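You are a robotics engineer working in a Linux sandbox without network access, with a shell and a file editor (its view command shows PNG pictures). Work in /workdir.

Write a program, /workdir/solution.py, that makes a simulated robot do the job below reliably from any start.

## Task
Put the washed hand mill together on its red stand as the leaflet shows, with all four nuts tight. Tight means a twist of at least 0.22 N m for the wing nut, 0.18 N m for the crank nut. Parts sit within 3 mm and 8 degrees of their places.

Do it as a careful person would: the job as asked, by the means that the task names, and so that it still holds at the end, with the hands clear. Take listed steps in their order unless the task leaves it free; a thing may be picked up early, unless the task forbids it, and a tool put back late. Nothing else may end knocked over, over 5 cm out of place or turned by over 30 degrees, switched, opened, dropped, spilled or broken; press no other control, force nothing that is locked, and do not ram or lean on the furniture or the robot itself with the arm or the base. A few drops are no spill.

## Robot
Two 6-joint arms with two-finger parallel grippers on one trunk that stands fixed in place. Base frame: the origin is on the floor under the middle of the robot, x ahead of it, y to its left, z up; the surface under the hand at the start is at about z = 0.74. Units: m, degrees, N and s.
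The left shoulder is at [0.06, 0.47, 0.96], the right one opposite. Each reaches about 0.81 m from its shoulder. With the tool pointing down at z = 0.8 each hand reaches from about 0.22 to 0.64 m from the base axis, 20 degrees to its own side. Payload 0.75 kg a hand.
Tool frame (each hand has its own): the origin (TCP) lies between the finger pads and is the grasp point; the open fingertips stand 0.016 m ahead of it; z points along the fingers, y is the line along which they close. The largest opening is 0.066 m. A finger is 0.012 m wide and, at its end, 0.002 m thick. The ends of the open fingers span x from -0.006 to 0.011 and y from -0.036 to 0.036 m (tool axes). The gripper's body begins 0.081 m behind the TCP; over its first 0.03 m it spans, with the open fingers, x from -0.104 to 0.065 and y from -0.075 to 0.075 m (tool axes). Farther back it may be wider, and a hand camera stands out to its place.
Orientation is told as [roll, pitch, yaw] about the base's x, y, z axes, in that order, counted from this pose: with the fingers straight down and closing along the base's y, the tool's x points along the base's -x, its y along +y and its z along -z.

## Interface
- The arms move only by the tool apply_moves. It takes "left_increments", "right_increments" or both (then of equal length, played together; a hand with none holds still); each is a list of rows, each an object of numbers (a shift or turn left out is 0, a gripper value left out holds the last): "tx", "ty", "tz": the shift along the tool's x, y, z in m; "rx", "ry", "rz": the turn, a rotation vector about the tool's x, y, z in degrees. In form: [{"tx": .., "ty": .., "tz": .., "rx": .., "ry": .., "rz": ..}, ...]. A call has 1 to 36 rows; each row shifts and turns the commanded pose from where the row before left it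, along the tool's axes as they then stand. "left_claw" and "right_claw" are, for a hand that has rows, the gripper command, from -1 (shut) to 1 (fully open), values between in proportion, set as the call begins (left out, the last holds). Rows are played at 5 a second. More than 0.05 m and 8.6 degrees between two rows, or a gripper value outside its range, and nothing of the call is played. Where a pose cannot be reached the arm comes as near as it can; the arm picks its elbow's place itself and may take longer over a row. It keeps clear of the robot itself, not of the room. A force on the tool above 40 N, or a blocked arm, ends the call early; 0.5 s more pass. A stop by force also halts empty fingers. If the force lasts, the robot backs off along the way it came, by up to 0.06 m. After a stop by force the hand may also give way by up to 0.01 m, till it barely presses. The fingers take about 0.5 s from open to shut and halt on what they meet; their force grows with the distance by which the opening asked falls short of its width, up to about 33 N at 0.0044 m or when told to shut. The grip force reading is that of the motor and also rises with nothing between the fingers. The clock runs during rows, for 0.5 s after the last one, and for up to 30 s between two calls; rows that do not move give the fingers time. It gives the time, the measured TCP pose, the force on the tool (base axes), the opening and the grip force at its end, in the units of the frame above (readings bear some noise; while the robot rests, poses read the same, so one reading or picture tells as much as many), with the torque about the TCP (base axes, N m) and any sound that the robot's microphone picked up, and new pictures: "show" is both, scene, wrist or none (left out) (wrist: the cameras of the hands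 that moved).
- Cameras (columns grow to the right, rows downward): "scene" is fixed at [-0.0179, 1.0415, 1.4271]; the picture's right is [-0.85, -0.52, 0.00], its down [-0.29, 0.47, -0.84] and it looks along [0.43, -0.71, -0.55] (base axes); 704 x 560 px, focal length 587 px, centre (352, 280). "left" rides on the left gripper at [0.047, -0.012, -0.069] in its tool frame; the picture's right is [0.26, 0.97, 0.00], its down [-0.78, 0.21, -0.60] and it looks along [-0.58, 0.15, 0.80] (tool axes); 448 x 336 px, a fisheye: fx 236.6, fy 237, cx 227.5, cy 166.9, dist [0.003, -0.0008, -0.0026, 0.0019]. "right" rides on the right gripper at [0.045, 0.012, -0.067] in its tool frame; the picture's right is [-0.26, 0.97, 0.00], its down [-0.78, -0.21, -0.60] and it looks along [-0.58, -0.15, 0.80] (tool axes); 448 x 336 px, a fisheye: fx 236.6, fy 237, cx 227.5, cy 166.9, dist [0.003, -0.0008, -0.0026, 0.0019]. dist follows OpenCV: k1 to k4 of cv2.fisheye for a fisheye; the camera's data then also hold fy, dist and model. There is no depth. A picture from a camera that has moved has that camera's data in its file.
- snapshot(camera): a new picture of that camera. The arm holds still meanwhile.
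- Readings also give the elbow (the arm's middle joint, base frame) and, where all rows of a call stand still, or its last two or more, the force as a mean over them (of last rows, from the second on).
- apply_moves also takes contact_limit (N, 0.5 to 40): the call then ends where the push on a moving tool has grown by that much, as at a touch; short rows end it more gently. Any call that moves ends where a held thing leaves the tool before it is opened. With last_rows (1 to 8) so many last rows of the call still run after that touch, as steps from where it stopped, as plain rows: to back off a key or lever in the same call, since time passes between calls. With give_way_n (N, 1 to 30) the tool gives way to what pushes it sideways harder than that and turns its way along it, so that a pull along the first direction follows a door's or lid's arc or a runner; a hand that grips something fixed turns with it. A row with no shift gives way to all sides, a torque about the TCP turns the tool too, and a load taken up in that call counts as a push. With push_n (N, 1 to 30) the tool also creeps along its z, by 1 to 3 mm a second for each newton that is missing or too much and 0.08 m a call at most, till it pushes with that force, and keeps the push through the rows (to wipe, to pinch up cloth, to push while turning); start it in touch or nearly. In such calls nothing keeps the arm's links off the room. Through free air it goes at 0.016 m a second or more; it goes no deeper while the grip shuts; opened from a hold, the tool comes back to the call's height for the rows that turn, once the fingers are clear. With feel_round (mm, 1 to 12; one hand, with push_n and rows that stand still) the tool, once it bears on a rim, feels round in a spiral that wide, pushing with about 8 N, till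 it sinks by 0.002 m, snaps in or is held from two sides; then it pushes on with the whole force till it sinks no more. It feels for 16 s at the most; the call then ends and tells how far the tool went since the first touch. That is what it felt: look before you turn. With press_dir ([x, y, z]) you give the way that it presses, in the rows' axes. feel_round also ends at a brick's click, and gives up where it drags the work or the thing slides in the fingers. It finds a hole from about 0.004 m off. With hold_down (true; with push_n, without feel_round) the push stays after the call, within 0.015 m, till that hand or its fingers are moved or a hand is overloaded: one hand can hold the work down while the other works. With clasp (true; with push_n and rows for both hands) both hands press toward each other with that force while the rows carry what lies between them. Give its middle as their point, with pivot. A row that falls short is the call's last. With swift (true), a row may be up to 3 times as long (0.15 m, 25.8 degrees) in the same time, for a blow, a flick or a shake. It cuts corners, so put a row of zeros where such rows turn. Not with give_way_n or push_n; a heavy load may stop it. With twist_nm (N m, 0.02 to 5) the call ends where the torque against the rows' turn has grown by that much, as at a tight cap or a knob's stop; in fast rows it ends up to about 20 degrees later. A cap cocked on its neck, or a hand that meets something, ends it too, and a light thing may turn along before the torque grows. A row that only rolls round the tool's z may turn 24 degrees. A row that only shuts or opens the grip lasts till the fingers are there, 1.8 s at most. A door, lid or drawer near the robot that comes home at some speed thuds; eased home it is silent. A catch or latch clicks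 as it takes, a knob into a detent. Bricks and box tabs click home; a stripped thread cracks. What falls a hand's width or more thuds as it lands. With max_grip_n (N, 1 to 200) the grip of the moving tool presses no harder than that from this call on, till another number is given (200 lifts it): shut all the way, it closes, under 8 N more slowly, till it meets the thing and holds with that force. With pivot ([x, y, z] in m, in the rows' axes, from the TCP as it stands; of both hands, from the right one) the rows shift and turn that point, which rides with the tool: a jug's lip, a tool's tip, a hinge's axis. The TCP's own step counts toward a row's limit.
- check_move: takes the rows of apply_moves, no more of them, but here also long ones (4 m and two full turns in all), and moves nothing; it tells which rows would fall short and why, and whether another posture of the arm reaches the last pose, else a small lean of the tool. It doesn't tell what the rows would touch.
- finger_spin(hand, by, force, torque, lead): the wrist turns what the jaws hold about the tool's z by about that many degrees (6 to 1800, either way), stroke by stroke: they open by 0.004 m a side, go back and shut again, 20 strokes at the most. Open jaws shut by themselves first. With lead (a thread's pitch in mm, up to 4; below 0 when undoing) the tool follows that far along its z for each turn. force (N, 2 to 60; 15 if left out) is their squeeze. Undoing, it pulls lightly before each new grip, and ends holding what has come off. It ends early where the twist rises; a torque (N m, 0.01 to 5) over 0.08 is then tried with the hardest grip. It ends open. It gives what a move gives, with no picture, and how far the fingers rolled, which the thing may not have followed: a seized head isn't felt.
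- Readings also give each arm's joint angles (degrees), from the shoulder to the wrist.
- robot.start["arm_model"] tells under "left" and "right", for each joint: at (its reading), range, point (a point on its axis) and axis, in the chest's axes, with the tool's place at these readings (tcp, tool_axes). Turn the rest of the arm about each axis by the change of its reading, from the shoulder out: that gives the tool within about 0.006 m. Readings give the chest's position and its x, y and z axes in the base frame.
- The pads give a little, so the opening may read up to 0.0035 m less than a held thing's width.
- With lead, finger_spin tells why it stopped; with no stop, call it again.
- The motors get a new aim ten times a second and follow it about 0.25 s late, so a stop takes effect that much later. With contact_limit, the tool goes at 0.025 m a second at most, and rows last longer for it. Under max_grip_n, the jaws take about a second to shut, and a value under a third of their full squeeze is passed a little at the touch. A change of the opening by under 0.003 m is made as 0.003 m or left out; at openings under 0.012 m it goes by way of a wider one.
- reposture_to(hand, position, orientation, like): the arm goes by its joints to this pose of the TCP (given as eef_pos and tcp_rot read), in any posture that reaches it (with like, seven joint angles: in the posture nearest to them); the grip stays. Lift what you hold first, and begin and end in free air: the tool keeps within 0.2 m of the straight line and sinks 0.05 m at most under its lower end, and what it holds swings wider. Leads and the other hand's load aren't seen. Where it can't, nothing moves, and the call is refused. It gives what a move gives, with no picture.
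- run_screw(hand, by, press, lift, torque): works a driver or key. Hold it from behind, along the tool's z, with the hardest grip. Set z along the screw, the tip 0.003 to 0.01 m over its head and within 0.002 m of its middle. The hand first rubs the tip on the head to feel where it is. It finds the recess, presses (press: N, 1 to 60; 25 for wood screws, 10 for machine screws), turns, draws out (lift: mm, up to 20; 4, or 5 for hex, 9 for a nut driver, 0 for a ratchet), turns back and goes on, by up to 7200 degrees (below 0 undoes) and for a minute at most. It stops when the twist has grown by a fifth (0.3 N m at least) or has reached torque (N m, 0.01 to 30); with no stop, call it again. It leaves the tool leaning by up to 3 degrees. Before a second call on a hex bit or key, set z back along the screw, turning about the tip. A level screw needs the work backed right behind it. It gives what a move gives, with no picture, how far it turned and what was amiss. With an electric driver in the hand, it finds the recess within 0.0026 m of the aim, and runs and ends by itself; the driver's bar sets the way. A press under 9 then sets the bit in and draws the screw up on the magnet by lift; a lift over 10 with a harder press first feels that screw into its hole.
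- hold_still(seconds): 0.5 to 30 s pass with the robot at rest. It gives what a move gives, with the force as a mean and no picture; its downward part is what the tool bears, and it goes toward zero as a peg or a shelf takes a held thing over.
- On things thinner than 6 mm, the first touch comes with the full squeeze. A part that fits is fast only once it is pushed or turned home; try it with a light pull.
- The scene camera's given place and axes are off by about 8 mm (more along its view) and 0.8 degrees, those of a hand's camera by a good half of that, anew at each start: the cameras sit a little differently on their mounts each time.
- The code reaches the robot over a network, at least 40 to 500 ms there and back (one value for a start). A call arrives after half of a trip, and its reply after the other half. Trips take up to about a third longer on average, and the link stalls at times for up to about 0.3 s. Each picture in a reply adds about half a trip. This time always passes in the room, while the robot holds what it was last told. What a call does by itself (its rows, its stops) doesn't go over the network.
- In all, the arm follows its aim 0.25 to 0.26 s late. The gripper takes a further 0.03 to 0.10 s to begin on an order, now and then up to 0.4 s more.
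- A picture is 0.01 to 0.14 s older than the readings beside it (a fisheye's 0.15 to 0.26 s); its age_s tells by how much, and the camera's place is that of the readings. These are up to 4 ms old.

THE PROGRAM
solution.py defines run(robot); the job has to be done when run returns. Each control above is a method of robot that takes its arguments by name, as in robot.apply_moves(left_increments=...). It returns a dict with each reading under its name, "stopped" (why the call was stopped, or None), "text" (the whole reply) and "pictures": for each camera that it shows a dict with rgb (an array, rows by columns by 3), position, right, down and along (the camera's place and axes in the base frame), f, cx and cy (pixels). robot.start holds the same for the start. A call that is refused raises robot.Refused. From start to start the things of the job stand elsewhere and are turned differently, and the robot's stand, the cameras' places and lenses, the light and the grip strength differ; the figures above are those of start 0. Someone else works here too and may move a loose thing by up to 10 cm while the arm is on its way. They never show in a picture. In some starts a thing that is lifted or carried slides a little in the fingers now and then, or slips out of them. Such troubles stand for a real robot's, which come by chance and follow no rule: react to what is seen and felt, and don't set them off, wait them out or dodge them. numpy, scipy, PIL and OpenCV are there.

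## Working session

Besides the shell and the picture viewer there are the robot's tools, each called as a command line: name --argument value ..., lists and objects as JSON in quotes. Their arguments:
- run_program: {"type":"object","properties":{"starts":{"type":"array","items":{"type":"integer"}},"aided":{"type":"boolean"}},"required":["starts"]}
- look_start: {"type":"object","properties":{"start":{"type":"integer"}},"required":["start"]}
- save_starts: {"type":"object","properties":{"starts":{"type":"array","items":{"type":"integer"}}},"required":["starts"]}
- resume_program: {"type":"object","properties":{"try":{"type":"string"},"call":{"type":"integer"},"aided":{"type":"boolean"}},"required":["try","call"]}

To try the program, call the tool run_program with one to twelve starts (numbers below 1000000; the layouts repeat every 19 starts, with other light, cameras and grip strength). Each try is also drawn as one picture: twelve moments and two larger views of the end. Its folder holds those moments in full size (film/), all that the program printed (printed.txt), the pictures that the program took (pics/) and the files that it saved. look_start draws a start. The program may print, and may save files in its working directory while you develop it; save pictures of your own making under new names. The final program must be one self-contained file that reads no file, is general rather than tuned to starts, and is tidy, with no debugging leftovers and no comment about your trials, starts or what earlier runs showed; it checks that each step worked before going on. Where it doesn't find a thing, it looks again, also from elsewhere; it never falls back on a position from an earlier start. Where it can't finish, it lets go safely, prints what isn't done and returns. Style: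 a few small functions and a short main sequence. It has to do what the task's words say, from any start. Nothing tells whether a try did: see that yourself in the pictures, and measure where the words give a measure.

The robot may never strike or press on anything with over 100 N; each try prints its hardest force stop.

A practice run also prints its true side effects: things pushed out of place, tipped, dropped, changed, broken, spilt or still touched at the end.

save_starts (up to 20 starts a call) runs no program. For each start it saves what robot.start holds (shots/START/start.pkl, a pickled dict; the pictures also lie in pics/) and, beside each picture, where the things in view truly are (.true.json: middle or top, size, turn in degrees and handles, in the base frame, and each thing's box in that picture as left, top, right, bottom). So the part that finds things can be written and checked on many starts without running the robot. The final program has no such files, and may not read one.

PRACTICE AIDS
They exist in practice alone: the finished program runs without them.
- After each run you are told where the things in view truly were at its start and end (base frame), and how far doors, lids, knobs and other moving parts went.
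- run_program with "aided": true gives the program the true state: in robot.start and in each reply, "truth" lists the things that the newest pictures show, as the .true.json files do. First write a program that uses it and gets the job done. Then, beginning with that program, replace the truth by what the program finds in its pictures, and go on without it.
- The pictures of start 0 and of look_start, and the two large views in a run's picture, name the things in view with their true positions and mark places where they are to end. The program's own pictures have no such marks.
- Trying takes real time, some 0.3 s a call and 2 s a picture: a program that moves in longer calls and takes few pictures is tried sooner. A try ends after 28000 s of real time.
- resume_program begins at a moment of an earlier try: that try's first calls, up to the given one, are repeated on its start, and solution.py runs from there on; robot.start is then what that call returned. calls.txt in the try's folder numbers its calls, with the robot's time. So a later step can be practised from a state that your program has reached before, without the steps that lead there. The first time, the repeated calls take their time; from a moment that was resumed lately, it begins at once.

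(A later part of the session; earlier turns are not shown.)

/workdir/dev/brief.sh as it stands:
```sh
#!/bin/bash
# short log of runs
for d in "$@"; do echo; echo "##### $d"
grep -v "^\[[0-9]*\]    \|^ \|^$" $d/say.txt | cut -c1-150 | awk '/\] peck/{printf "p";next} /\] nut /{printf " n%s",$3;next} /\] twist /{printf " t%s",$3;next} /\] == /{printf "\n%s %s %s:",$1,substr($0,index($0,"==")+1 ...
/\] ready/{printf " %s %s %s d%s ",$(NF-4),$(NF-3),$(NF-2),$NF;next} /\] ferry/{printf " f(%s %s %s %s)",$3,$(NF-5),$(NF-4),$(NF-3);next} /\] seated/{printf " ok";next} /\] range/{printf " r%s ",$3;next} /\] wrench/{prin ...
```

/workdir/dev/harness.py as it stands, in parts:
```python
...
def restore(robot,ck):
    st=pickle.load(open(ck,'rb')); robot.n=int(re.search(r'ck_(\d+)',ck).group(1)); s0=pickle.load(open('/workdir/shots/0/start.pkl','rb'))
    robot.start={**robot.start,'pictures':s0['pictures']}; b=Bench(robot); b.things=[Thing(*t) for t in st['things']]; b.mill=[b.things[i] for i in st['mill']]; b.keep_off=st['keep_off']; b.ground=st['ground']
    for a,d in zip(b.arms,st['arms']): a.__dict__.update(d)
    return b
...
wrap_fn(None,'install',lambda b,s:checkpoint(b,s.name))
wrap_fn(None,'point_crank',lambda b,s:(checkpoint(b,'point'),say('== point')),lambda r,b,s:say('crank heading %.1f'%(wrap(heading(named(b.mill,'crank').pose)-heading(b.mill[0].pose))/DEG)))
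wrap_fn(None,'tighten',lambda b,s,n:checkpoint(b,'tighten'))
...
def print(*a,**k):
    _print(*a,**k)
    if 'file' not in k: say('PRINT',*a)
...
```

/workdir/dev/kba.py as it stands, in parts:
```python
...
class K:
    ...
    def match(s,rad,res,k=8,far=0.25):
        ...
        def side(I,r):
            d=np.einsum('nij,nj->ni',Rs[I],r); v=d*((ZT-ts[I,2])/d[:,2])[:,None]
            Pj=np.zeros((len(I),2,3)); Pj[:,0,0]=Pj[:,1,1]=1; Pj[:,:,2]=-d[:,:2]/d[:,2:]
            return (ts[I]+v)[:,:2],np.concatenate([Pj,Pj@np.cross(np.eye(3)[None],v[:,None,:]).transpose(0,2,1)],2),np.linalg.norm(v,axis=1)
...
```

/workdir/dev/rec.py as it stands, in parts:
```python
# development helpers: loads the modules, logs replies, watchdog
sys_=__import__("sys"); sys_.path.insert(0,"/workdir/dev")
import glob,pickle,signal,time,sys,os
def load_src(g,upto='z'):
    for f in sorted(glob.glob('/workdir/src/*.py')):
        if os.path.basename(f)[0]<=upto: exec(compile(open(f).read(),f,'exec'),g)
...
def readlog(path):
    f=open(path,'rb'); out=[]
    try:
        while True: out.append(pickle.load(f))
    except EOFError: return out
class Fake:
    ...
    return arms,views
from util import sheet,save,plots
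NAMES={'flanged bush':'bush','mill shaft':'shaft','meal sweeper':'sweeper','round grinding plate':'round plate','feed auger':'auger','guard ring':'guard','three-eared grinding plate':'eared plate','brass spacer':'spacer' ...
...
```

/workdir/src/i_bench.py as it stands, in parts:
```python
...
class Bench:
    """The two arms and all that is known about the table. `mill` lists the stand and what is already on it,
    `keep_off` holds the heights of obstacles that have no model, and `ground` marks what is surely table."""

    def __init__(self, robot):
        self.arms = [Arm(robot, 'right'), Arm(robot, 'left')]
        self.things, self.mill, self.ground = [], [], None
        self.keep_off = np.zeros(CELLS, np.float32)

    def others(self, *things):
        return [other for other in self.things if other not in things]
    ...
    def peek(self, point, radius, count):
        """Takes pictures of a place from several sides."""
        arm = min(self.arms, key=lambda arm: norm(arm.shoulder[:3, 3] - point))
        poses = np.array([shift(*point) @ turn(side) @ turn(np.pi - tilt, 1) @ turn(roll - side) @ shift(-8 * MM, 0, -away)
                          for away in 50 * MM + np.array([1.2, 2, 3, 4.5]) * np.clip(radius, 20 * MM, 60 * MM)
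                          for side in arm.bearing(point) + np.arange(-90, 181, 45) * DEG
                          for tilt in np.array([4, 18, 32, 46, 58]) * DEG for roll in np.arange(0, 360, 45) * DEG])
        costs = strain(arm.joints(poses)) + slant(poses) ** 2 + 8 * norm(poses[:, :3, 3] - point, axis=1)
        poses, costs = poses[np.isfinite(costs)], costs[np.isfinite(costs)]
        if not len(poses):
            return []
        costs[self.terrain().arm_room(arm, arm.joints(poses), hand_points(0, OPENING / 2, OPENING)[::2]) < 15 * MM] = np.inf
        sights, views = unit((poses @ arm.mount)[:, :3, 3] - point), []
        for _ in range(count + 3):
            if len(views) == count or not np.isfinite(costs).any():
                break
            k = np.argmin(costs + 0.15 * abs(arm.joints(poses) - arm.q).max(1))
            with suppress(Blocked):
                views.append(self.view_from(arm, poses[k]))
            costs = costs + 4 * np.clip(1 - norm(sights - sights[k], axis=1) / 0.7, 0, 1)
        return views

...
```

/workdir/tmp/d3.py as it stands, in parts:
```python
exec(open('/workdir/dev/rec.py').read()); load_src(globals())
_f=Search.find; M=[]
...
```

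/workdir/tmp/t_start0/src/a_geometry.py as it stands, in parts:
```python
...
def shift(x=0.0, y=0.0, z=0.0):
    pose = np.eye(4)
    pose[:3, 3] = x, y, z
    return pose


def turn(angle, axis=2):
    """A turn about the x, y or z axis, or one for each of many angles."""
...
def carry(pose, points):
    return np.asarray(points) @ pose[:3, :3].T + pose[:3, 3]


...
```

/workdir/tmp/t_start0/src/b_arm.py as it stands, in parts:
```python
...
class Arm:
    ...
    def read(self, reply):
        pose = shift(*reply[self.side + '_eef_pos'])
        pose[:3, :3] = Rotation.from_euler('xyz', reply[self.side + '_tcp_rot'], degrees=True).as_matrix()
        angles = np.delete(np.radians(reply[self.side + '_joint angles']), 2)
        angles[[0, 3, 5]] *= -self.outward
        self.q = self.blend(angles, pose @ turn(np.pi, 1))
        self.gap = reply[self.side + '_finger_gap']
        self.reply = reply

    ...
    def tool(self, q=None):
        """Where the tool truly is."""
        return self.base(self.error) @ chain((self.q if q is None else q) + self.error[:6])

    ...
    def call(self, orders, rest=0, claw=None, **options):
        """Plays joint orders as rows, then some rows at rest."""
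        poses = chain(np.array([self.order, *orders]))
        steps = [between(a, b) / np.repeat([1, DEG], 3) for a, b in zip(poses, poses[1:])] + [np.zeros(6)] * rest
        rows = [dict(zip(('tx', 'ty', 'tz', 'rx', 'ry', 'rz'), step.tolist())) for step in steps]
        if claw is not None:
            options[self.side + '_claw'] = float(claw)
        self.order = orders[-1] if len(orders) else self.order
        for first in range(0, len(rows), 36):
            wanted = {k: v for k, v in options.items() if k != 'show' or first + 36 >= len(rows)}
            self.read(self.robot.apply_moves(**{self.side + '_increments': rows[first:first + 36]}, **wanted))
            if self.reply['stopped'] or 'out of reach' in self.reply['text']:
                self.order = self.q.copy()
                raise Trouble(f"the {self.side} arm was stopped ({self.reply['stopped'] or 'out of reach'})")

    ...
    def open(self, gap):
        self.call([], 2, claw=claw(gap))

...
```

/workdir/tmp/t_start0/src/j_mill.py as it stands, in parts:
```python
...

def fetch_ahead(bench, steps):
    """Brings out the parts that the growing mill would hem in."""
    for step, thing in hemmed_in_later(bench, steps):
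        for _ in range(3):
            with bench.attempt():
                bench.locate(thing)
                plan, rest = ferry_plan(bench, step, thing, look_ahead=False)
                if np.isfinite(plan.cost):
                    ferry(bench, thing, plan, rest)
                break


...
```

View /workdir/runs/021_start97/film.png

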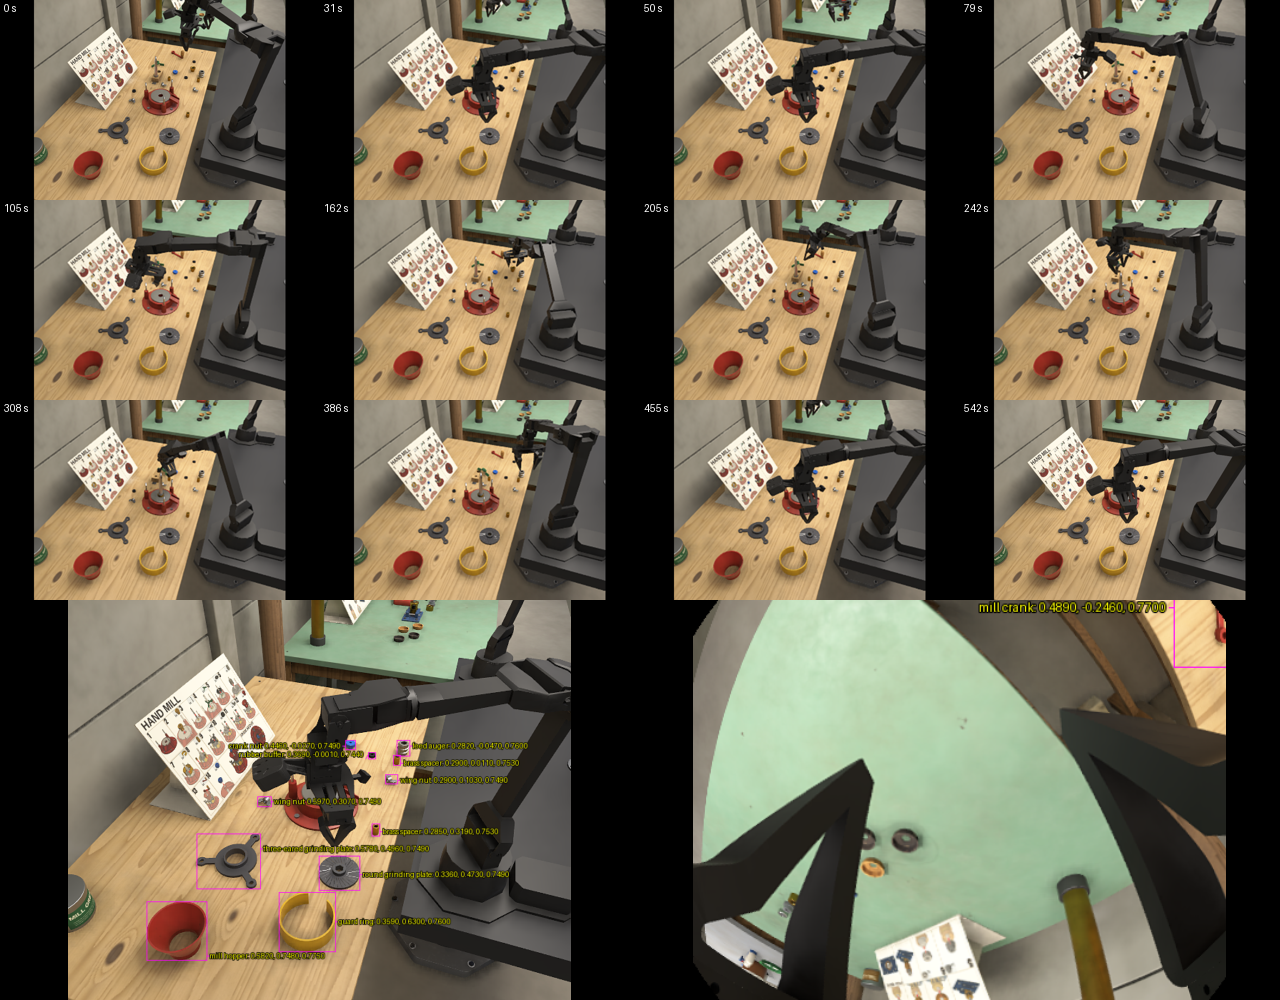

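```bash
cd /workdir && cat > dev/tr.py <<'EOF'
# tr.py RUN name from to : truth of a thing over calls
import sys,pickle,numpy as np
sys.path.insert(0,'/workdir/dev'); exec(open('/workdir/dev/rec.py').read().split('from util')[0])
L=readlog(f'/workdir/runs/{sys.argv[1]}/log.pkl'); last=None
for k in range(int(sys.argv[3]),min(int(sys.argv[4])+1,len(L))):
    T=[(t['centre'],t['yaw'],t['tilt']) for t in L[k][2].get('truth') or [] if sys.argv[2] in t['name']]
    if T and T!=last: print(k,*T); last=T
EOF
python3 dev/tr.py 021_start97 sweeper 85 187; awk -F'[][]' '$2>=87 && $2<=104' runs/021_start97/say.txt | cut -c1-150; python3 - <<'EOF'
import sys; sys.path.insert(0,'/workdir/dev'); exec(open('/workdir/dev/rec.py').read().split('from util')[0])
for r,k,s in ((97,97,'right'),(99,72,'right'),(95,438,'left')):
    L=readlog(f'/workdir/runs/021_start{r}/log.pkl'); print(r,len(L[k][1][s+'_increments']),L[k-1][2][s+'_eef_pos'],L[k][2][s+'_eef_pos'],L[k][2][s+'_finger_gap'],L[k][2]['text'][:200].replace('\n',' | '),[x for x in L[k][2]['text'].split('\n') if 'sound' in x])
EOF
bash dev/brief.sh runs/021_start{104,105} | grep -A5 "held thing" | cut -c1-200
```

```text
85 ([0.595, -0.077, 0.751], 152.0, 0)
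93 ([0.595, -0.077, 0.752], 153.0, 0)
95 ([0.594, -0.078, 0.773], 153.0, 0)
97 ([0.522, 0.006, 0.772], 130.0, 37)
[88]    fit measure sweeper 2 sup 0.72 [0.0 -0.0 0.0 0.0 -0.0 -0.0]
[88] ferry sweeper (590,-92,13 l0) R4.3 g0 t24/24 -> (380,90,13 l0)
[90]    fit take sweeper 1 sup 0.64 [-0.0 0.2 -0.1 0.0 -0.0 0.1]
[91]    glide settle [-1.1 -2.1 -12.9] miss [-0.4 0.9 -0.5] 0.3deg F [-2.0 -0.9 0.1]
[92]    glide take [0.4 -0.9 -10.2] miss [-0.7 -0.6 -0.9] 0.5deg F [-2.9 -2.2 1.3]
[93]    shut 31.1 of 32.0 True
[94]    load sweeper sup 0.58 [0.1 1.0 0.1 0.2 -0.1 -0.3] gap 31.1 true-est [16.4 14.0 0.4] tilt 0 z 12
[95]    glide withdraw [0.0 0.0 30.0] miss [-1.2 -1.0 -8.8] 0.7deg F [4.9 2.1 -2.3]
[96]    load sweeper sup 0.59 [-0.0 0.0 -0.1 0.1 -0.9 0.0] gap 31.1 true-est [16.8 13.8 0.1] tilt 0 z 33
[97] !! call Trouble the right arm was stopped (stopped in row 10 (right hand): the held thing left the tool; the commanded pose is now the measured o
[97] PRINT Starting over, as the right arm was stopped (stopped in row 10 (right hand): the held thing left the tool; the commanded pose is now the me
[97] recover ['sweeper', None]
[98]    shut 0.0 of 32.0 False
[100]    glide withdraw [0.0 0.0 18.0] miss [-0.7 -1.6 7.2] 0.5deg F [1.6 1.4 -2.0]
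[103]    fit measure sweeper 2 sup 0.18 [0.3 -0.2 0.0 0.1 0.1 -0.2]
[103] search sweeper [0.5 0.0 0.8]
97 19 [0.5884, -0.0903, 0.7942] [0.4591, 0.0389, 0.8347] 0.0 time: 279.7 | left_eef_pos: [0.3158, 0.6163, 1.0514] | left_tcp_rot: [-0.8, -0.8, 30.2] | left_force: [0.6, -0.2, 1.0] | left_moment: [-0.04, 0.06, 0.02] | left_finger_gap: 0.0658 | left_grip_force: 0.1 | left_join []
99 10 [0.5963, -0.2238, 0.7671] [0.596, -0.2238, 0.7925] 0.0 time: 201.4 | left_eef_pos: [0.3132, 0.6169, 1.0474] | left_tcp_rot: [-0.5, -0.1, 29.9] | left_force: [0.8, 0.2, 0.1] | left_moment: [-0.02, 0.09, 0.0] | left_finger_gap: 0.0374 | left_grip_force: 0.0 | left_joint  []
95 17 [0.5825, 0.3715, 0.7925] [0.4828, 0.4501, 0.7999] 0.0 time: 1053.8 | left_eef_pos: [0.4828, 0.4501, 0.7999] | left_tcp_rot: [-0.9, 12.4, -13.6] | left_force: [0.6, 1.0, -2.4] | left_moment: [-0.03, -0.05, 0.02] | left_finger_gap: 0.0 | left_grip_force: 25.6 | left_joi []
    [98] !! call Trouble the right arm was stopped (stopped in row 4 (right hand): the held thing left the tool; the commanded pose is now the measured on 
    [98] recover ['sweeper', None] 
    [103] search sweeper [0.6 -0.1 0.9] 
    [107] found sweeper (598,-87,12 l0)  R3.8 g0 t40/40 d4 pp ok
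[133] round plate : R1.3 g0 t24/24 d0 pp ok
[161] auger  : R0.5 g0 t16/16 d0 pp ok
--
    [107] !! call Trouble the left arm was stopped (stopped in row 5 (left hand): the held thing left the tool; the commanded pose is now the measured one 
    [107] recover [None, 'sweeper'] 
    [112] search sweeper [0.6 0.2 0.9] 
    [117] found sweeper (585,166,12 l0)  L2.5 g0 t24/24 d16 pp ok
[141] round plate : L1.3 g0 t24/24 d0 pp ok
[166] auger  : f(auger R0.6 g0 t8/8) L0.3 g0 t8/8 d0 pp ok
```

```bash
cd /workdir && for n in 96 98 101 102 103 104 105; do bash dev/brief.sh runs/021_start$n | sed -n '/#####/p;/wing nut 0/,$p' | sed 's/; the commanded pose.*one)*//; s/; the commanded pose is now the measu[a-z ]* n/ n/; s/Trouble the //; s/left arm was stopped (stopped in row [0-9]* (left hand): //' | grep -v "PRINT\|end rss" | tr -d '\n' | sed 's/recover \[None, None\]//g; s/  */ /g; s/!! call the torque grew by the amount asked/TW/g; s/!! tighten wing nut jams above its seat/JAM/g; s/!! grasp_nut fingers have missed the wing nut/MISS/g' | cut -c1-1100; echo; done
```

```text
##### runs/021_start96[388] wing nut 0 : f(wing L5.2 g1 t18/48) [410] search wing nut [0.5 0.6 0.7] [414] found wing nut (525,545,8 l0) L0.6 g0 t0/0 d0 r335 p wl0 n110.0 n110.4 n110.5 n110.4 n110.3 n110.1 n109.9 n109.5 n109.1 n108.7 [512] TW; the commanded pose is now the meas [520] MISS [520] wl0 [529] MISS [529] wl0 [538] MISS [538] wl0 n108.4 [550] TW; the commanded pose is now the meas n105.6 t0.18 t0.11 t0.24 t0.21 t0.15 t0.35 t0.53 [566] JAM [566] wl0 n105.4 [578] TW; the commanded pose is now the measu [580] !! glide left arm cannot reach that far [580] wl0 n106.5 [594] TW; the commanded pose is now the measu [596] !! glide left arm cannot reach that far [596] [598] !! install wing nut could not be put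 in its place [598] 

##### runs/021_start98[415] wing nut 0 : f(wing L5.0 g1 t28/52) L0.6 g0 t0/0 d0 r335 pp wl0 n109.8 n110.0 n109.9 n109.3 n109.2 n109.2 n109.0 n108.6 n108.4 n108.1 [533] TW; the commanded pose is now the meas [540] MISS [540] wl0 [548] MISS [548] wl0 [556] MISS [556] wl0 n107.0 [567] TW; the commanded pose is now the meas n104.7 t0.16 t0.27 t0.38 t0.47[580] wing nut 12 : f(wing L4.0 g1 t35/44) L0.6 g0 t0/0 d0 r335 p wl0 n110.4 n110.4 n110.0 n109.7 n109.5 n109.3 n108.7 n108.6 [682] TW; the commanded pose is now the meas [687] MISS [687] wl0 n108.6 n107.6 n107.7 n107.1 [716] TW n107.2 t0.11 t0.16 t0.17 t0.41 [728] JAM [728] wl0 n108.4 [738] TW n108.4 t0.11 t0.15 t0.16 t0.46 [751] JAM [751] wl0 n108.1 [762] TW n108.1 t0.50 [770] JAM [770] wl0 n108.6 [780] TW; the commanded pose is now the measu [786] MISS [786] wl0 n107.9 [796] TW; the commanded pose is now the measu [804] MISS [804] [806] !! install wing nut could not be put in its place [806] 

##### runs/021_start101[483] wing nut 0 : f(wing L7.2 g2 t7/8) f(wing L4.6 g1 t29/52) L0.7 g0 t8/8 d0 r95 pppp wl2 n109.8 n110.2 n110.4 n110.1 n109.9 n109.6 n109.4 n109.0 n108.7 n108.2 [640] MISS [640] wl1 n108.2 n107.7 [658] TW n105.4 t0.14 t0.08 t0.14 t0.12 t0.46 [675] JAM [675] wl2 [681] !! glide left arm cannot reach that far [681] wl1 n105.3 [691] TW; the commanded pose is now the measu [693] !! glide left arm cannot reach that far [693] wl1 n104.4 [702] TW; the commanded pose is now the measu [704] !! glide left arm cannot reach that far [704] wl1 n104.6 [714] TW; the commanded pose is now the measu [716] !! glide left arm cannot reach that far [716] [718] !! install wing nut could not be put in its place [718] 

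##### runs/021_start102[391] wing nut 0 : f(wing L4.2 g1 t26/52) L0.6 g0 t0/0 d0 r335 p wl0 n109.7 n109.7 n110.0 n109.5 n109.0 n108.9 n108.4 n107.9 n107.5 n107.2 n107.1 [512] TW; the commanded pose is now the measu [513] !! call the force on the tool passed its limit at 44 N (the readings are from a [513] wl0 [519] !! glide left arm cannot reach that far [519] wl0 n105.3 [530] TW; the commanded pose is now the measu [532] !! glide left arm cannot reach that far [532] wl0 n104.9 [543] TW; the commanded pose is now the measu [545] !! glide left arm cannot reach that far [545] wl0 n105.6 [555] TW n104.8 t0.32 t0.50 [565] JAM [565] wl0 [571] !! glide left arm cannot reach that far [571] [573] !! install wing nut could not be put in its place [573] 

##### runs/021_start103[400] wing nut 0 : f(wing L6.6 g2 t18/8) f(wing L4.2 g1 t43/36) L0.6 g0 t0/0 d0 r330 p wl0 n109.3 n109.2 n109.3 n109.5 n109.5 n109.1 n108.7 n108.5 n108.2 n108.0 [544] MISS [544] wl0 n108.0 [554] TW; the commanded pose is now the measu [559] !! call the force on the tool passed its limit at 45 N (the readings are from af [559] wl0 [570] MISS [570] wl0 [576] !! glide left arm cannot reach that far [576] wl0 n104.5 [587] TW n100.9 t0.15 t0.12 t0.11 t0.72 [599] !! call left arm was stopped (out of reach) [599] wl0 n102.9 t0.07 t0.13 t0.16 t0.53 [615] !! call left arm was stopped (out of reach) [615] [617] !! install wing nut could not be put in its place [617] 

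##### runs/021_start104[390] wing nut 0 : f(wing L4.6 g1 t32/44) [394] !! call left arm was stopped (out of reach) [394] f(wing L4.7 g1 t33/44) [399] !! call left arm was stopped (out of reach) [399] f(wing L4.7 g1 t34/44) R1.2 g0 t16/16 d0 r20 pp wr19 n111.3 n111.3 n110.8 [475] !! call right arm was stopped (stopped in row 13 (right hand): the torque grew by the amount asked; the commanded pose is now the me [482] MISS [482] wr20 [493] MISS [493] wr19 [504] MISS [504] wr19 [516] MISS [516] [518] !! install wing nut could not be put in its place [518] 

##### runs/021_start105[479] wing nut 0 : f(wing L5.3 g1 t19/48) [500] search wing nut [0.5 0.4 0.7] [504] found wing nut (541,438,8 l0) L0.6 g0 t0/0 d0 r330 pppppppppppppppppp [590] !! enter wing nut does not go into its place [590] recover [None, 'wing nut'] L0.6 g0 t0/0 d0 r330 pp wl0 n109.7 n109.4 n109.3 n109.5 n109.4 n109.3 n108.8 n108.4 n107.8 n107.4 n107.2 [703] TW; the commanded pose is now the measu [705] !! glide left arm cannot reach that far [705] wl0 n106.9 [719] TW n103.9 t0.18 t0.16 t0.24 t0.53[732] wing nut 12 : f(wing L6.0 g1 t5/6) f(wing L4.9 g1 t26/40) f(wing L0.9 g1 t0/0) [774] !! take wing nut is not where it was [774] L0.5 g0 t0/0 d0 r330 p wl0 n110.5 n110.2 n110.0 n109.7 n109.3 n109.0 n108.7 [850] TW; the commanded pose is now the meas n108.2 t0.03 t0.09 t0.08 t0.04 t0.08 t0.06 t0.02 t0.06 t0.05 t0.06 t0.04 t0.04 t0.02 t0.03 t0.06 n107.7 t0.05 t0.07 t0.05 t0.04 t0.05 t0.05 t0.03 t0.08 t-0.01 t0.02 t0.09 t0.06 t0.05 t0.08 t0.07 n107.4 t0.03 t0.05 t0.08 t0.03 t0.05 t0.07 t0.04 t0.07 t0.09 t0.01 t0.05 t0.01 t0.02 t0.03 t0.02 n107.0 t0.06 t0.04 t0.04 t0.06 t0.07 t0
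```

```bash
cd /workdir && awk -F'[][]' '$2>=488 && $2<=612' runs/021_start95/say.txt | grep -v "truth\|see_mill" | cut -c1-130 | head -90; ls runs/021_start95/shots*
```

```text
[488]    glide settle [-1.4 2.1 -4.6] miss [0.5 0.3 2.0] 0.4deg F [-0.9 -1.0 0.2]
[489]    glide take [-0.5 -0.3 -25.5] miss [-0.4 0.4 0.3] 0.2deg F [0.2 0.1 1.0]
[490]    glide settle [0.4 -0.4 -1.8] miss [-0.0 0.6 -0.8] 0.3deg F [-3.2 -1.4 0.2]
[491]    shut 16.8 of 16.8 True
[492]    load wing nut sup 0.45* [0.5 0.3 -0.0 0.1 -0.0 -2.6] gap 16.8 true-est [-32.0 -525.1 -3.0] tilt 90 z 9
[493]    glide withdraw [0.0 0.0 30.0] miss [-0.6 -0.2 -1.9] 0.6deg F [0.9 -0.2 -2.4]
[494]    load wing nut sup 0.47* [0.0 0.0 -0.0 0.0 -0.2 -0.1] gap 16.8 true-est [-31.6 -525.1 -31.1] tilt 90 z 9
[494] range 335
[496]    glide lower [-0.2 -0.8 -7.9] miss [-0.0 1.9 -1.0] 0.5deg F [-1.6 -0.1 0.2]
[496] peck
[497]    load wing nut sup 0.52 [-0.2 -0.1 -0.0 0.2 1.4 -0.1] gap 16.8 true-est [-54.8 -181.4 -119.8] tilt 90 z 9
[498]    glide lower [-0.1 -2.2 -1.6] miss [1.1 1.3 -2.3] 0.1deg F [-4.0 1.3 -0.6]
[499]    glide lower [-1.1 -1.3 -4.7] miss [0.3 -0.2 2.8] 0.1deg F [0.0 0.7 -2.3]
[500]    glide lower [-0.3 0.2 -5.3] miss [0.8 -0.4 3.6] 0.3deg F [-3.3 0.2 3.1]
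[504]    glide withdraw [0.0 0.0 24.0] miss [0.2 0.4 -1.6] 0.2deg F [0.4 0.0 -1.8]
[504] wrench left tilt 0
[506]    glide approach_nut [-1.2 -0.1 -23.2] miss [0.3 0.5 1.9] 0.2deg F [0.6 -0.7 1.3]
[508]    fit grasp_nut wing nut 1 sup 0.51 [-0.0 0.0 0.7 -0.0 -0.0 0.0]
[509]    glide settle [-1.2 -0.1 -3.9] miss [0.7 0.1 1.6] 0.1deg F [1.2 -1.1 -0.3]
[510]    glide settle [-0.7 -0.1 -1.6] miss [0.3 0.3 1.5] 0.2deg F [5.9 -1.2 -0.1]
[511]    glide settle [-0.3 -0.3 -1.5] miss [0.3 0.3 1.5] 0.2deg F [4.7 -1.7 0.0]
[512]    glide settle [-0.3 -0.3 -1.5] miss [-0.6 -0.1 -2.2] 0.3deg F [4.0 -2.0 -0.7]
[513]    glide settle [0.6 0.1 2.2] miss [-0.9 -0.1 -2.1] 0.2deg F [0.9 -0.7 -1.7]
[514]    shut 16.8 of 16.8 True
[514] nut 110.2 j5 -20
[519]    fit grasp_nut wing nut 1 sup 0.51 [-0.0 -0.0 0.1 0.0 -0.0 0.1]
[520]    glide settle [-1.3 -0.3 -0.8] miss [0.0 0.2 -1.8] 0.3deg F [-3.4 1.5 -0.6]
[521]    glide settle [-0.0 -0.2 1.8] miss [0.4 0.1 -1.6] 0.1deg F [5.1 -1.8 -0.1]
[522]    glide settle [-0.4 -0.1 1.6] miss [-0.3 0.9 -1.2] 0.2deg F [3.3 -2.0 -1.1]
[523]    shut 16.8 of 16.8 True
[523] nut 110.0 j5 -18
[528]    fit grasp_nut wing nut 1 sup 0.54 [-0.0 0.0 0.2 0.0 0.0 0.2]
[529]    glide settle [0.4 -0.4 -3.6] miss [-0.6 -0.2 -2.6] 0.4deg F [0.2 -0.5 0.4]
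[530]    glide settle [0.6 0.2 2.6] miss [-0.7 0.1 -1.7] 0.2deg F [2.8 0.0 -0.9]
[531]    glide settle [0.7 -0.1 1.7] miss [-0.7 -0.0 0.3] 0.3deg F [0.5 -0.8 -1.7]
[532]    shut 16.8 of 16.8 True
[532] nut 109.6 j5 -13
[537]    fit grasp_nut wing nut 1 sup 0.54 [-0.0 0.0 0.4 -0.0 -0.0 0.1]
[538]    glide settle [-1.8 0.6 -5.2] miss [1.0 -0.3 1.8] 0.4deg F [-1.0 0.9 1.0]
[539]    glide settle [-1.0 0.3 -1.8] miss [0.3 -0.1 -0.9] 0.4deg F [2.9 -1.3 0.2]
[540]    shut 16.8 of 16.8 True
[540] nut 109.8 j5 -18
[545]    fit grasp_nut wing nut 1 sup 0.56 [-0.0 -0.0 0.2 -0.0 0.0 0.1]
[546]    glide settle [-0.2 -0.5 1.5] miss [-1.2 0.1 -0.2] 0.5deg F [1.0 -0.6 -1.7]
[547]    glide settle [1.2 -0.1 0.2] miss [0.7 0.7 1.7] 0.4deg F [5.6 -2.1 0.5]
[548]    glide settle [-0.7 -0.7 -1.7] miss [-1.1 0.5 -1.3] 0.3deg F [0.1 0.9 1.1]
[549]    glide settle [1.1 -0.5 1.3] miss [1.6 -0.5 2.5] 0.3deg F [-1.6 0.7 0.4]
[550]    glide settle [-1.6 0.5 -2.5] miss [0.4 0.1 -2.1] 0.2deg F [4.2 -0.3 0.4]
[551]    shut 16.8 of 16.8 True
[551] nut 109.5 j5 -17
[556]    fit grasp_nut wing nut 1 sup 0.57 [-0.0 -0.0 0.3 -0.0 0.0 0.0]
[557]    glide settle [0.1 -1.3 3.8] miss [1.4 -0.0 2.7] 0.4deg F [5.2 -1.1 -0.5]
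[558]    glide settle [-1.4 0.0 -2.7] miss [0.2 0.1 0.6] 0.2deg F [-1.2 0.1 0.2]
[559]    shut 16.5 of 16.8 True
[559] nut 109.4 j5 -18
[564]    fit grasp_nut wing nut 1 sup 0.54 [-0.0 0.0 0.1 -0.0 0.0 0.3]
[565]    glide settle [2.0 -1.1 3.5] miss [-0.4 -0.5 -1.4] 0.2deg F [1.8 -0.3 -1.5]
[566]    glide settle [0.4 0.5 1.4] miss [0.2 -0.6 0.3] 0.2deg F [5.3 -3.0 -0.1]
[567]    shut 16.5 of 16.8 True
[567] nut 109.0 j5 -15
[572]    fit grasp_nut wing nut 1 sup 0.52 [-0.0 -0.0 0.1 0.0 0.0 -0.2]
[573]    glide settle [-1.1 -1.9 -1.1] miss [0.1 0.2 -0.1] 0.1deg F [-3.9 2.6 -0.3]
[574]    shut 16.5 of 16.8 True
[574] nut 108.7 j5 -9
[579]    fit grasp_nut wing nut 1 sup 0.54 [-0.0 -0.0 0.1 -0.0 0.0 0.0]
[580]    glide settle [-0.5 0.1 3.3] miss [0.4 -0.6 0.1] 0.2deg F [5.3 -2.4 0.6]
[581]    shut 16.5 of 16.8 True
[581] nut 108.4 j5 -18
[586]    fit grasp_nut wing nut 1 sup 0.55 [-0.0 0.0 0.2 0.0 0.0 -0.0]
[587]    glide settle [-0.6 -2.3 -0.7] miss [1.7 0.3 1.3] 0.4deg F [-0.8 0.0 1.0]
[588]    glide settle [-1.7 -0.3 -1.3] miss [0.4 0.5 0.1] 0.2deg F [2.6 -0.7 -0.5]
[589]    shut 16.5 of 16.8 True
[589] nut 108.1 j5 -11
[594]    fit grasp_nut wing nut 1 sup 0.57 [-0.0 -0.0 0.0 -0.0 0.0 -0.0]
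[595]    glide settle [1.5 -0.1 2.9] miss [0.5 -0.6 -0.2] 0.2deg F [4.5 -3.3 -0.4]
[596]    shut 16.2 of 16.8 True
[596] nut 107.6 j5 -19
[598] !! call Trouble the left arm was stopped (stopped in row 4 (left hand): the torque grew by the amount asked; the commanded p
[600]    fit grasp_nut wing nut 1 sup 0.42 [0.0 0.0 0.1 0.0 -0.0 0.0]
[601]    glide settle [2.1 -3.5 0.1] miss [-1.2 -0.6 0.3] 0.2deg F [-3.0 1.4 -1.1]
[602]    glide settle [1.2 0.6 -0.3] miss [-0.3 0.0 0.3] 0.2deg F [-3.1 0.7 0.4]
[603]    shut 16.5 of 16.8 True
[603] nut 107.6 j5 12
[605] twist 0.06 j5 24 [-1.4 0.3 0.4]
[606] twist 0.43 j5 33 [1.1 -1.0 3.4]
[609]    glide withdraw [0.0 0.0 30.0] miss [-0.4 0.2 0.9] 0.2deg F [1.6 0.1 -2.8]
[609] !! tighten Trouble the wing nut jams above its seat
[609] PRINT Starting over, as the wing nut jams above its seat.
[609] recover [None, None]
[611]    glide withdraw [0.0 0.0 18.0] miss [0.2 -0.2 1.7] 0.4deg F [0.5 -0.7 -1.5]
runs/021_start95/shots_0042.jpg
runs/021_start95/shots_0102.jpg
runs/021_start95/shots_0161.jpg
runs/021_start95/shots_0210.jpg
runs/021_start95/shots_0284.jpg
runs/021_start95/shots_0354.jpg
runs/021_start95/shots_0425.jpg
runs/021_start95/shots_0494.jpg
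```

View /workdir/runs/021_start95/shots_0494.jpg

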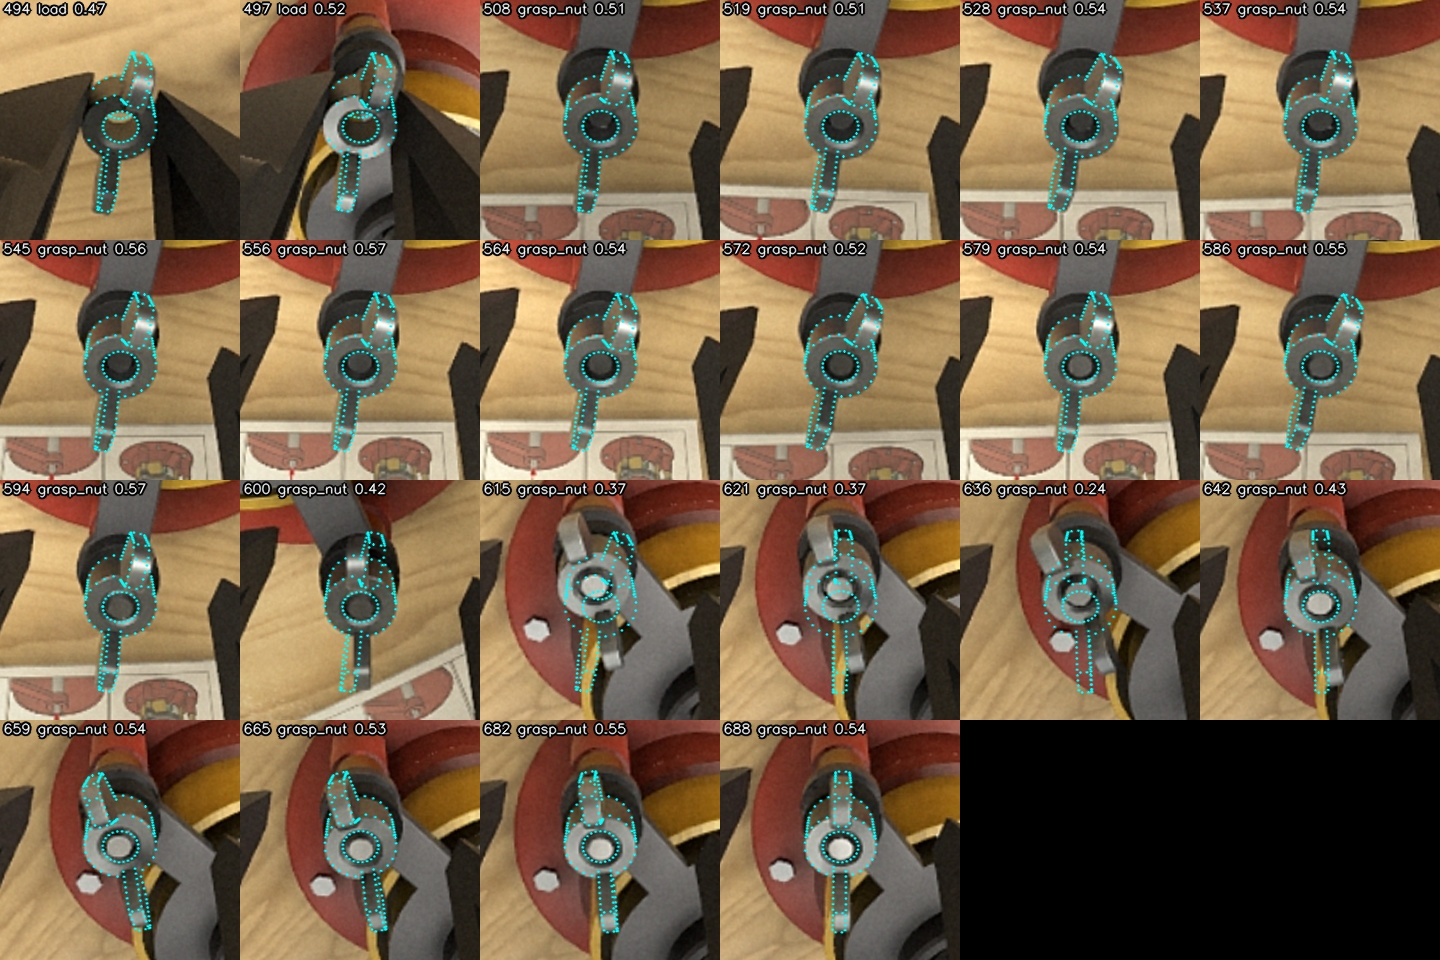

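```bash
cd /workdir && cat > dev/brief.sh <<'EOF'
#!/bin/bash
# short log of runs
for d in "$@"; do echo; echo -n "##### $d"
grep -v "^\[[0-9]*\]    \|^ \|^$\|\] recover\|\] cal \|found 21\|end rss" $d/say.txt | sed 's/; the commanded pose.*//; s/Trouble the //; s/arm was stopped (stopped in row \([0-9]*\) ([a-z]* hand): the/r\1/; s/torque grew by the amount asked/TW/' | cut -c1-110 | awk '/\] peck/{printf "p";next} /\] nut /{printf " n%s",$3;next} /\] twist /{printf " t%s",$3;next} /\] == /{printf " |%s%s",$1,substr($0,index($0,"==")+11,3);next}
/\] ready/{printf " %s%s ",$(NF-4),$(NF-2);next} /\] ferry/{printf " f(%s %s%s%s)",substr($3,1,3),$(NF-5),$(NF-4),$(NF-3);next} /\] seated/{next} /\] range/{printf "r%s ",$3;next} /\] wrench/{printf " w%s%s",substr($3,1,1),$5;next} /PRINT Starting/{next} / TW$/{printf " TW";next} {printf "\n    %s ",$0}'; done; echo
EOF
for n in 96 98 101 102 103 104 105; do bash dev/brief.sh runs/021_start$n | tr '\n' '~' | sed 's/|\[[0-9]*\]win.*//' | tr '~' '\n'; done
```

```text
##### runs/021_start96 |[39]bus L0.9t16/16 p |[68]sha L0.4t16/16 p |[90]swe L6.6t46/46 pp |[120]rou L1.4t24/24 pp |[145]aug L2.5t32/32 pppp |[189]gua L2.0t16/16  |[206]spa L0.3t0/0 p |[228]spa L0.5t8/8 p |[249]spa L0.2t0/0 p |[270]ear L1.0t24/24 p |[292]buf f(buf R0.5g0t0/0) L0.5t8/8 p |[337]buf L0.4t0/0 pp |[366]buf L0.4t0/0 p 
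##### runs/021_start98 |[39]bus L4.1t24/56 
    [48] !! call left arm was stopped (out of reach)  L4.0t23/56 
    [59] !! call left arm was stopped (out of reach)  L4.0t24/56 
    [70] !! call left arm was stopped (out of reach)  f(bus R3.2g0t20/44) L0.4t8/8 p |[114]sha L0.0t0/0 p |[136]swe L2.6t24/24 pp |[163]rou L1.4t24/24 pp |[191]aug L0.0t0/0 pp |[216]gua L2.0t16/16  |[234]spa L0.3t0/0 p |[254]spa L0.4t0/0 p |[276]spa L0.4t8/8 p |[302]ear L1.0t24/24 p |[325]buf L0.3t0/0 pp |[351]buf L0.7t16/16 p |[373]buf f(buf R2.2g0t32/32) L0.3t0/0 p 
##### runs/021_start101 f(win L7.0g2t17/16) |[60]bus L1.2t24/24 p |[89]sha L2.0t32/32 p |[109]swe L2.6t24/24 pp |[134]rou L1.3t24/24 
    [138] !! take round plate is not where it was 
    [142] search round plate [0.4 0.4 0.7] 
    [146] found round plate (365,435,5 l0)  L1.4t24/24 pp |[171]aug L0.0t0/0 pp |[195]gua L2.0t16/16  |[212]spa L5.0t44/44 
    [224] !! call left r7 arm was blocked (forearm on something outside)  L5.3t42/42 p |[254]spa f(spa L6.4g1t44/44)
    [264] !! call left r4 arm was blocked (forearm on something outside)  f(spa L6.3g1t42/42) L0.4t0/0 p |[311]spa L2.0t32/32 p |[338]ear L1.0t24/24 p |[359]buf L1.5t24/24 ppp |[394]buf f(buf R0.3g0t0/0) L0.3t0/0 p |[437]buf f(buf R2.5g0t32/32) L0.3t0/0 p 
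##### runs/021_start102
    [39] found 20 of 21  |[39]bus L2.5t32/32 p |[65]sha L0.1t0/0 p |[86]swe L2.6t24/24 pp |[119]rou L1.3t24/24 pp |[145]aug L1.0t24/24 pp |[175]gua L2.0t16/16  |[191]spa L0.3t8/8 p |[212]spa L0.4t0/0 p |[233]spa L0.3t8/8 p |[255]ear L1.0t24/24 p |[278]buf L0.8t16/16 p |[304]buf L0.3t0/0 p |[326]buf
    [326] search buffer None 
    [364] found buffer (413,-125,5 l0)  L3.0t32/32 p 
##### runs/021_start103 |[39]bus f(bus R0.9g0t8/8) L0.3t0/0 p |[78]sha L1.9t32/32 p |[102]swe L3.8t24/24 pp |[129]rou L1.4t24/24 pp |[154]aug L0.6t16/16 pp |[185]gua L2.0t16/16  |[203]spa L0.3t0/0 pp |[231]spa L0.3t0/0 p |[252]spa L0.1t8/8 p |[275]ear L1.0t24/24 
    [279] !! take eared plate is not where it was 
    [283] search eared plate [0.5 0.4 0.7] 
    [287] found eared plate (602,440,5 l0)  L1.0t24/24 p |[308]buf L1.5t24/24 p |[330]buf f(buf R0.3g0t0/0) L0.3t0/0 p |[374]buf L0.3t0/0 pp 
##### runs/021_start104 |[39]bus R0.3t0/0 p |[61]sha R0.1t8/8 p |[83]swe R4.3t40/40 
    [98] !! call right r4 held thing left the tool 
    [103] search sweeper [0.6 -0.1 0.9] 
    [107] found sweeper (598,-87,12 l0)  R3.8t40/40 pp |[133]rou R1.3t24/24 pp |[161]aug R0.5t16/16 pp |[186]gua L2.4t24/24  |[209]spa R1.7t24/24 p |[230]spa R1.0t16/16 p |[251]spa R0.5t8/8 
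    [256] !! take spacer is not where it was 
    [260] search spacer [0.3 -0.6 0.8] 
    [264] found spacer (292,-538,13 l0)  R0.5t8/8 p |[287]ear L1.2t24/24 ppp |[321]buf R1.3t16/16 p |[344]buf R0.7t16/16 p |[367]buf R0.3t0/0 p 
##### runs/021_start105 |[39]bus L2.1t32/32 p |[70]sha L0.7t16/16 p |[95]swe L2.5t24/24 
    [107] !! call left r5 held thing left the tool 
    [112] search sweeper [0.6 0.2 0.9] 
    [117] found sweeper (585,166,12 l0)  L2.5t24/24 pp |[141]rou L1.3t24/24 pp |[166]aug f(aug R0.6g0t8/8) L0.3t8/8 pp |[213]gua L2.0t16/16  |[232]spa L0.0t0/0 p |[254]spa f(spa R1.0g0t8/8) L0.7t16/16 p |[304]spa f(spa R1.0g0t8/8) L0.8t16/16 
    [327] !! take spacer is not where it was 
    [332] search spacer [0.4 -0.0 0.8] 
    [336] found spacer (465,69,13 l0)  L0.3t0/0 p |[361]ear L1.0t24/24 p |[384]buf L0.6t8/8 p |[410]buf L2.3t32/32 p |[435]buf f(buf R0.5g0t0/0) L0.4t8/8 p 
```

```bash
cd /workdir && cat > dev/replay.py <<'EOF'
# replay(run,call): reruns a logged try with its own sources up to a call; returns globals, bench, frames' locals, log
import sys,glob,os,re,pickle,numpy as np
sys.path.insert(0,'/workdir/dev')
REC=open('/workdir/dev/rec.py').read()
class Stop(BaseException): pass
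def replay(run,call,own=True):
    d=f'/workdir/runs/{run}'; g={}; exec(REC,g)
    for f in sorted(glob.glob((d if own else '/workdir')+'/src/*.py')): exec(compile(open(f).read(),f,'exec'),g)
    L=g['readlog'](d+'/log.pkl'); cks=sorted(int(re.findall(r'ck_(\d+)',f)[0]) for f in glob.glob(d+'/ck_*.pkl'))
    first=int(re.match(r'\[(\d+)',open(d+'/say.txt').readline()).group(1)); base=0 if 'cal' in open(d+'/say.txt').readline() else first
    ck=max(c for c in cks if c<=call and pickle.load(open(f'{d}/ck_{c}.pkl','rb'))['tag']!='tighten')
    st=pickle.load(open(f'{d}/ck_{ck}.pkl','rb'))
    class R:
        Refused=ZeroDivisionError; n=ck
        start={**L[ck-base][2],'pictures':pickle.load(open('/workdir/shots/0/start.pkl','rb'))['pictures']}
        def apply_moves(s,**k):
            if s.n>=call: s.pending=k; raise Stop
            s.n+=1; e=L[s.n-base]
            if [len(v) for kk,v in k.items() if 'incr' in kk]!=[len(v) for kk,v in e[1].items() if 'incr' in kk]: print('DIVERGED at',s.n)
            return e[2]
    r=R(); b=g['Bench'](r); b.things=[g['Thing'](*t) for t in st['things']]; b.mill=[b.things[i] for i in st['mill']]; b.keep_off=st['keep_off']; b.ground=st['ground']
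    for a,x in zip(b.arms,st['arms']): a.__dict__.update(x)
    frames={}; g['print']=lambda *a,**k:None
    try:
        if call>ck:
            steps=g['STEPS'][len(b.mill)-1:]
            if st['tag']=='point': g['point_crank'](b,g['STEPS'][-1])
            for k,s in enumerate(steps):
                if k and s.name=='sweeper': g['fetch_ahead'](b,steps[k:])
                g['install'](b,s)
    except Stop:
        tb=sys.exc_info()[2]
        while tb: frames[tb.tb_frame.f_code.co_name]=tb.tb_frame.f_locals; tb=tb.tb_next
    del g['print']
    return g,b,frames,[None]*base+L
np.set_printoptions(precision=1,suppress=True,linewidth=200)
EOF
cat > tmp/r1.py <<'EOF'
exec(open('/workdir/dev/replay.py').read())
for run,c in (('021_start98',48),('021_start104',394),('021_start103',599)):
    g,b,F,L=replay(run,c-1); globals().update(g); arm=F['call']['self']; o=np.array(F['call']['orders'])/DEG
    print(run,list(F)[1:],'\n',[x for x in L[c][2]['text'].split('\n') if 'reach' in x],'\n from',arm.q/DEG,'min',o.min(0),'max',o.max(0),'last',o[-1]); arm.read(L[c][2]); print(' got',arm.q/DEG)
for c in (224,264):
    g,b,F,L=replay('021_start101',c-1); globals().update(g); arm=F['call']['self']; q0=arm.q; arm.read(L[c][2]); print(c,list(F)[1:],q0/DEG,arm.q/DEG,np.array(F['call']['orders'])[:8,:5]/DEG)
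    fore=arm.tool()@shift(z=-HAND)@turn(-arm.q[5])@turn(-arm.q[4],1)
    for t in b.things:
        P=carry(inv(fore),t.skin); P=P[(P[:,2]<0.05)&(P[:,2]>-0.33)]
        if len(P) and np.hypot(*P.T[:2]).min()<0.07: print('  ',t.name,P[np.hypot(*P.T[:2]).argmin()]/MM)
EOF
OMP_NUM_THREADS=1 python3 tmp/r1.py
```

```text
<function run at 0x7f9ef0218400> ['install', 'put_on', 'take', 'glide', 'follow', 'call', 'apply_moves'] 
 ["left hand out of reach, approached as far as the arm can: row 7 (row 7: the arm would meet the robot's body; short by 0.004 m and 0.0 degrees)"] 
 from [-75.4  59.9  46.3  25.3  85.3  23.3] min [-75.9  57.9  47.6  25.1  82.6  21.6] max [-75.8  61.1  47.7  25.2  84.8  22.5] last [-75.9  61.1  47.7  25.2  82.6  21.6]
 got [-75.4  61.2  46.6  25.5  84.2  22.6]
<function run at 0x7f9eec99a5c0> ['install', 'put_on', 'make_ready', 'ferry', 'take', 'travel', 'move', 'follow', 'call', 'apply_moves'] 
 ["left hand out of reach, approached as far as the arm can: row 31 (row 31: the arm would meet the robot's body; short by 0.005 m and 7.0 degrees)"] 
 from [-35.   25.5 103.5   0.7  70.3 -96.5] min [-57.8  14.8 102.5   1.   35.3 -97.5] max [-35.7  21.3 140.5  71.1  77.7  44.2] last [-57.8  14.8 140.5  71.1  35.3  44.2]
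 got [-54.9  17.5 136.6  69.4  37.   32.4]Traceback (most recent call last):
  File "/workdir/tmp/r1.py", line 4, in <module>
    print(run,list(F)[1:],'\n',[x for x in L[c][2]['text'].split('\n') if 'reach' in x],'\n from',arm.q/DEG,'min',o.min(0),'max',o.max(0),'last',o[-1]); arm.read(L[c][2]); print(' got',arm.q/DEG)
                                                                                                                  ~~~~~^^^
    return umr_minimum(a, axis, None, out, keepdims, initial, where)
ValueError: zero-size array to reduction operation minimum which has no identity
```

```bash
cd /workdir && cat > tmp/r1.py <<'EOF'
exec(open('/workdir/dev/replay.py').read())
for c in (224,264):
    g,b,F,L=replay('021_start101',c-1); globals().update(g); arm=F['call']['self']; q0=arm.q; arm.read(L[c][2]); print(c,list(F)[1:],q0/DEG,arm.q/DEG,np.array(F['call']['orders'])[-1]/DEG,arm.reply['left_force'])
    fore=arm.tool()@shift(z=-HAND)@turn(-arm.q[5])@turn(-arm.q[4],1)
    for t in b.things:
        P=carry(inv(fore),t.skin); P=P[(P[:,2]<0.05)&(P[:,2]>-0.33)]
        if len(P) and np.hypot(*P.T[:2]).min()<0.07: print('  ',t.name,P[np.hypot(*P.T[:2]).argmin()]/MM)
seen=[]
for f in sorted(glob.glob('runs/0*/log.pkl')):
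    L=readlog(f)
    for k,e in enumerate(L):
        if len(e)==3 and isinstance(e[2],dict) and 'out of reach' in e[2].get('text',''):
            t=[x for x in e[2]['text'].split('\n') if 'reach' in x][0]; side='left' if t.startswith('left') else 'right'
            a=Arm(Fake(pickle.load(open('shots/0/start.pkl','rb'))),side); a.read(e[2]); T=a.tool(); fore=T@shift(z=-HAND)@turn(-a.q[5])@turn(-a.q[4],1)
            msg=''
            if 'body' in t:
                for n,P in (('hand',carry(T,BODY)),('fore',carry(fore,FOREARM_SIDES))):
                    d=norm(np.maximum(np.c_[P[:,0]-0.155,abs(P[:,1])-0.2,P[:,2]-0.97],0),axis=1); msg+=' %s %.0f %s'%(n,d.min()/MM,P[d.argmin()]/MM)
            print(f[5:17],k,side[0],a.q/DEG,t[t.rindex('(row')+8:][:45],msg)
EOF
OMP_NUM_THREADS=1 python3 tmp/r1.py
```

```text
224 ['install', 'put_on', 'take', 'settle', 'glide', 'follow', 'call', 'apply_moves'] [-31.   63.5  47.3   9.7  23.8 -13.8] [-31.   63.4  47.4  10.2  23.8 -14.3] [-30.7  67.4  50.3   8.7  23.4 -13.1] [1.5, -1.6, 0.0]
   shaft [ 19.8   4.6 -58.4]
264 ['install', 'put_on', 'make_ready', 'ferry', 'take', 'glide', 'follow', 'call', 'apply_moves'] [-31.1  62.5  47.6 -27.8  29.3  37.3] [-31.1  62.6  47.3 -28.4  28.7  38.3] [-32.5  68.5  50.2 -29.3  28.   38.4] [1.0, -0.9, 0.4]
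   shaft [ 19.   21.  -55.2]
013_start3/l 19 r [ 76.6  43.3  78.5 -54.2  38.8 -94.3]  the arm would meet the robot's body; short b  hand 0 [138.   26.8 871.2] fore 0 [149.7  32.6 950.3]
021_start103 599 l [ -32.7   49.6   49.8   -1.1   80.8 -125.4] the arm can't take that pose from this postur 
021_start103 615 l [ -32.7   49.3   49.9   -0.9   81.  -123.6] the arm can't take that pose from this postur 
021_start104 394 l [-54.9  17.5 136.6  69.4  37.   32.4]  the arm would meet the robot's body; short b  hand 27 [179.7 209.8 850.4] fore 43 [191.6 222.5 936. ]
021_start104 399 l [-55.7  18.5 135.   65.6  39.6  36.4]  the arm would meet the robot's body; short b  hand 25 [175.7 213.4 847.6] fore 39 [188.1 219.8 953.7]
021_start98/ 48 l [-75.4  61.2  46.6  25.5  84.2  22.6] the arm would meet the robot's body; short by  hand 11 [ 165.6 -102.8  935.8] fore 0 [154.4   4.3 967.7]
021_start98/ 59 l [-75.2  60.3  48.2  25.3  82.1  21.2] the arm would meet the robot's body; short by  hand 12 [ 167.2 -101.1  937.3] fore 0 [155.3   7.  970.2]
021_start98/ 70 l [-75.3  60.4  47.8  25.6  82.4  21.5] the arm would meet the robot's body; short by  hand 11 [ 165.9 -101.7  937.9] fore 0 [154.4   6.3 970.3]
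```

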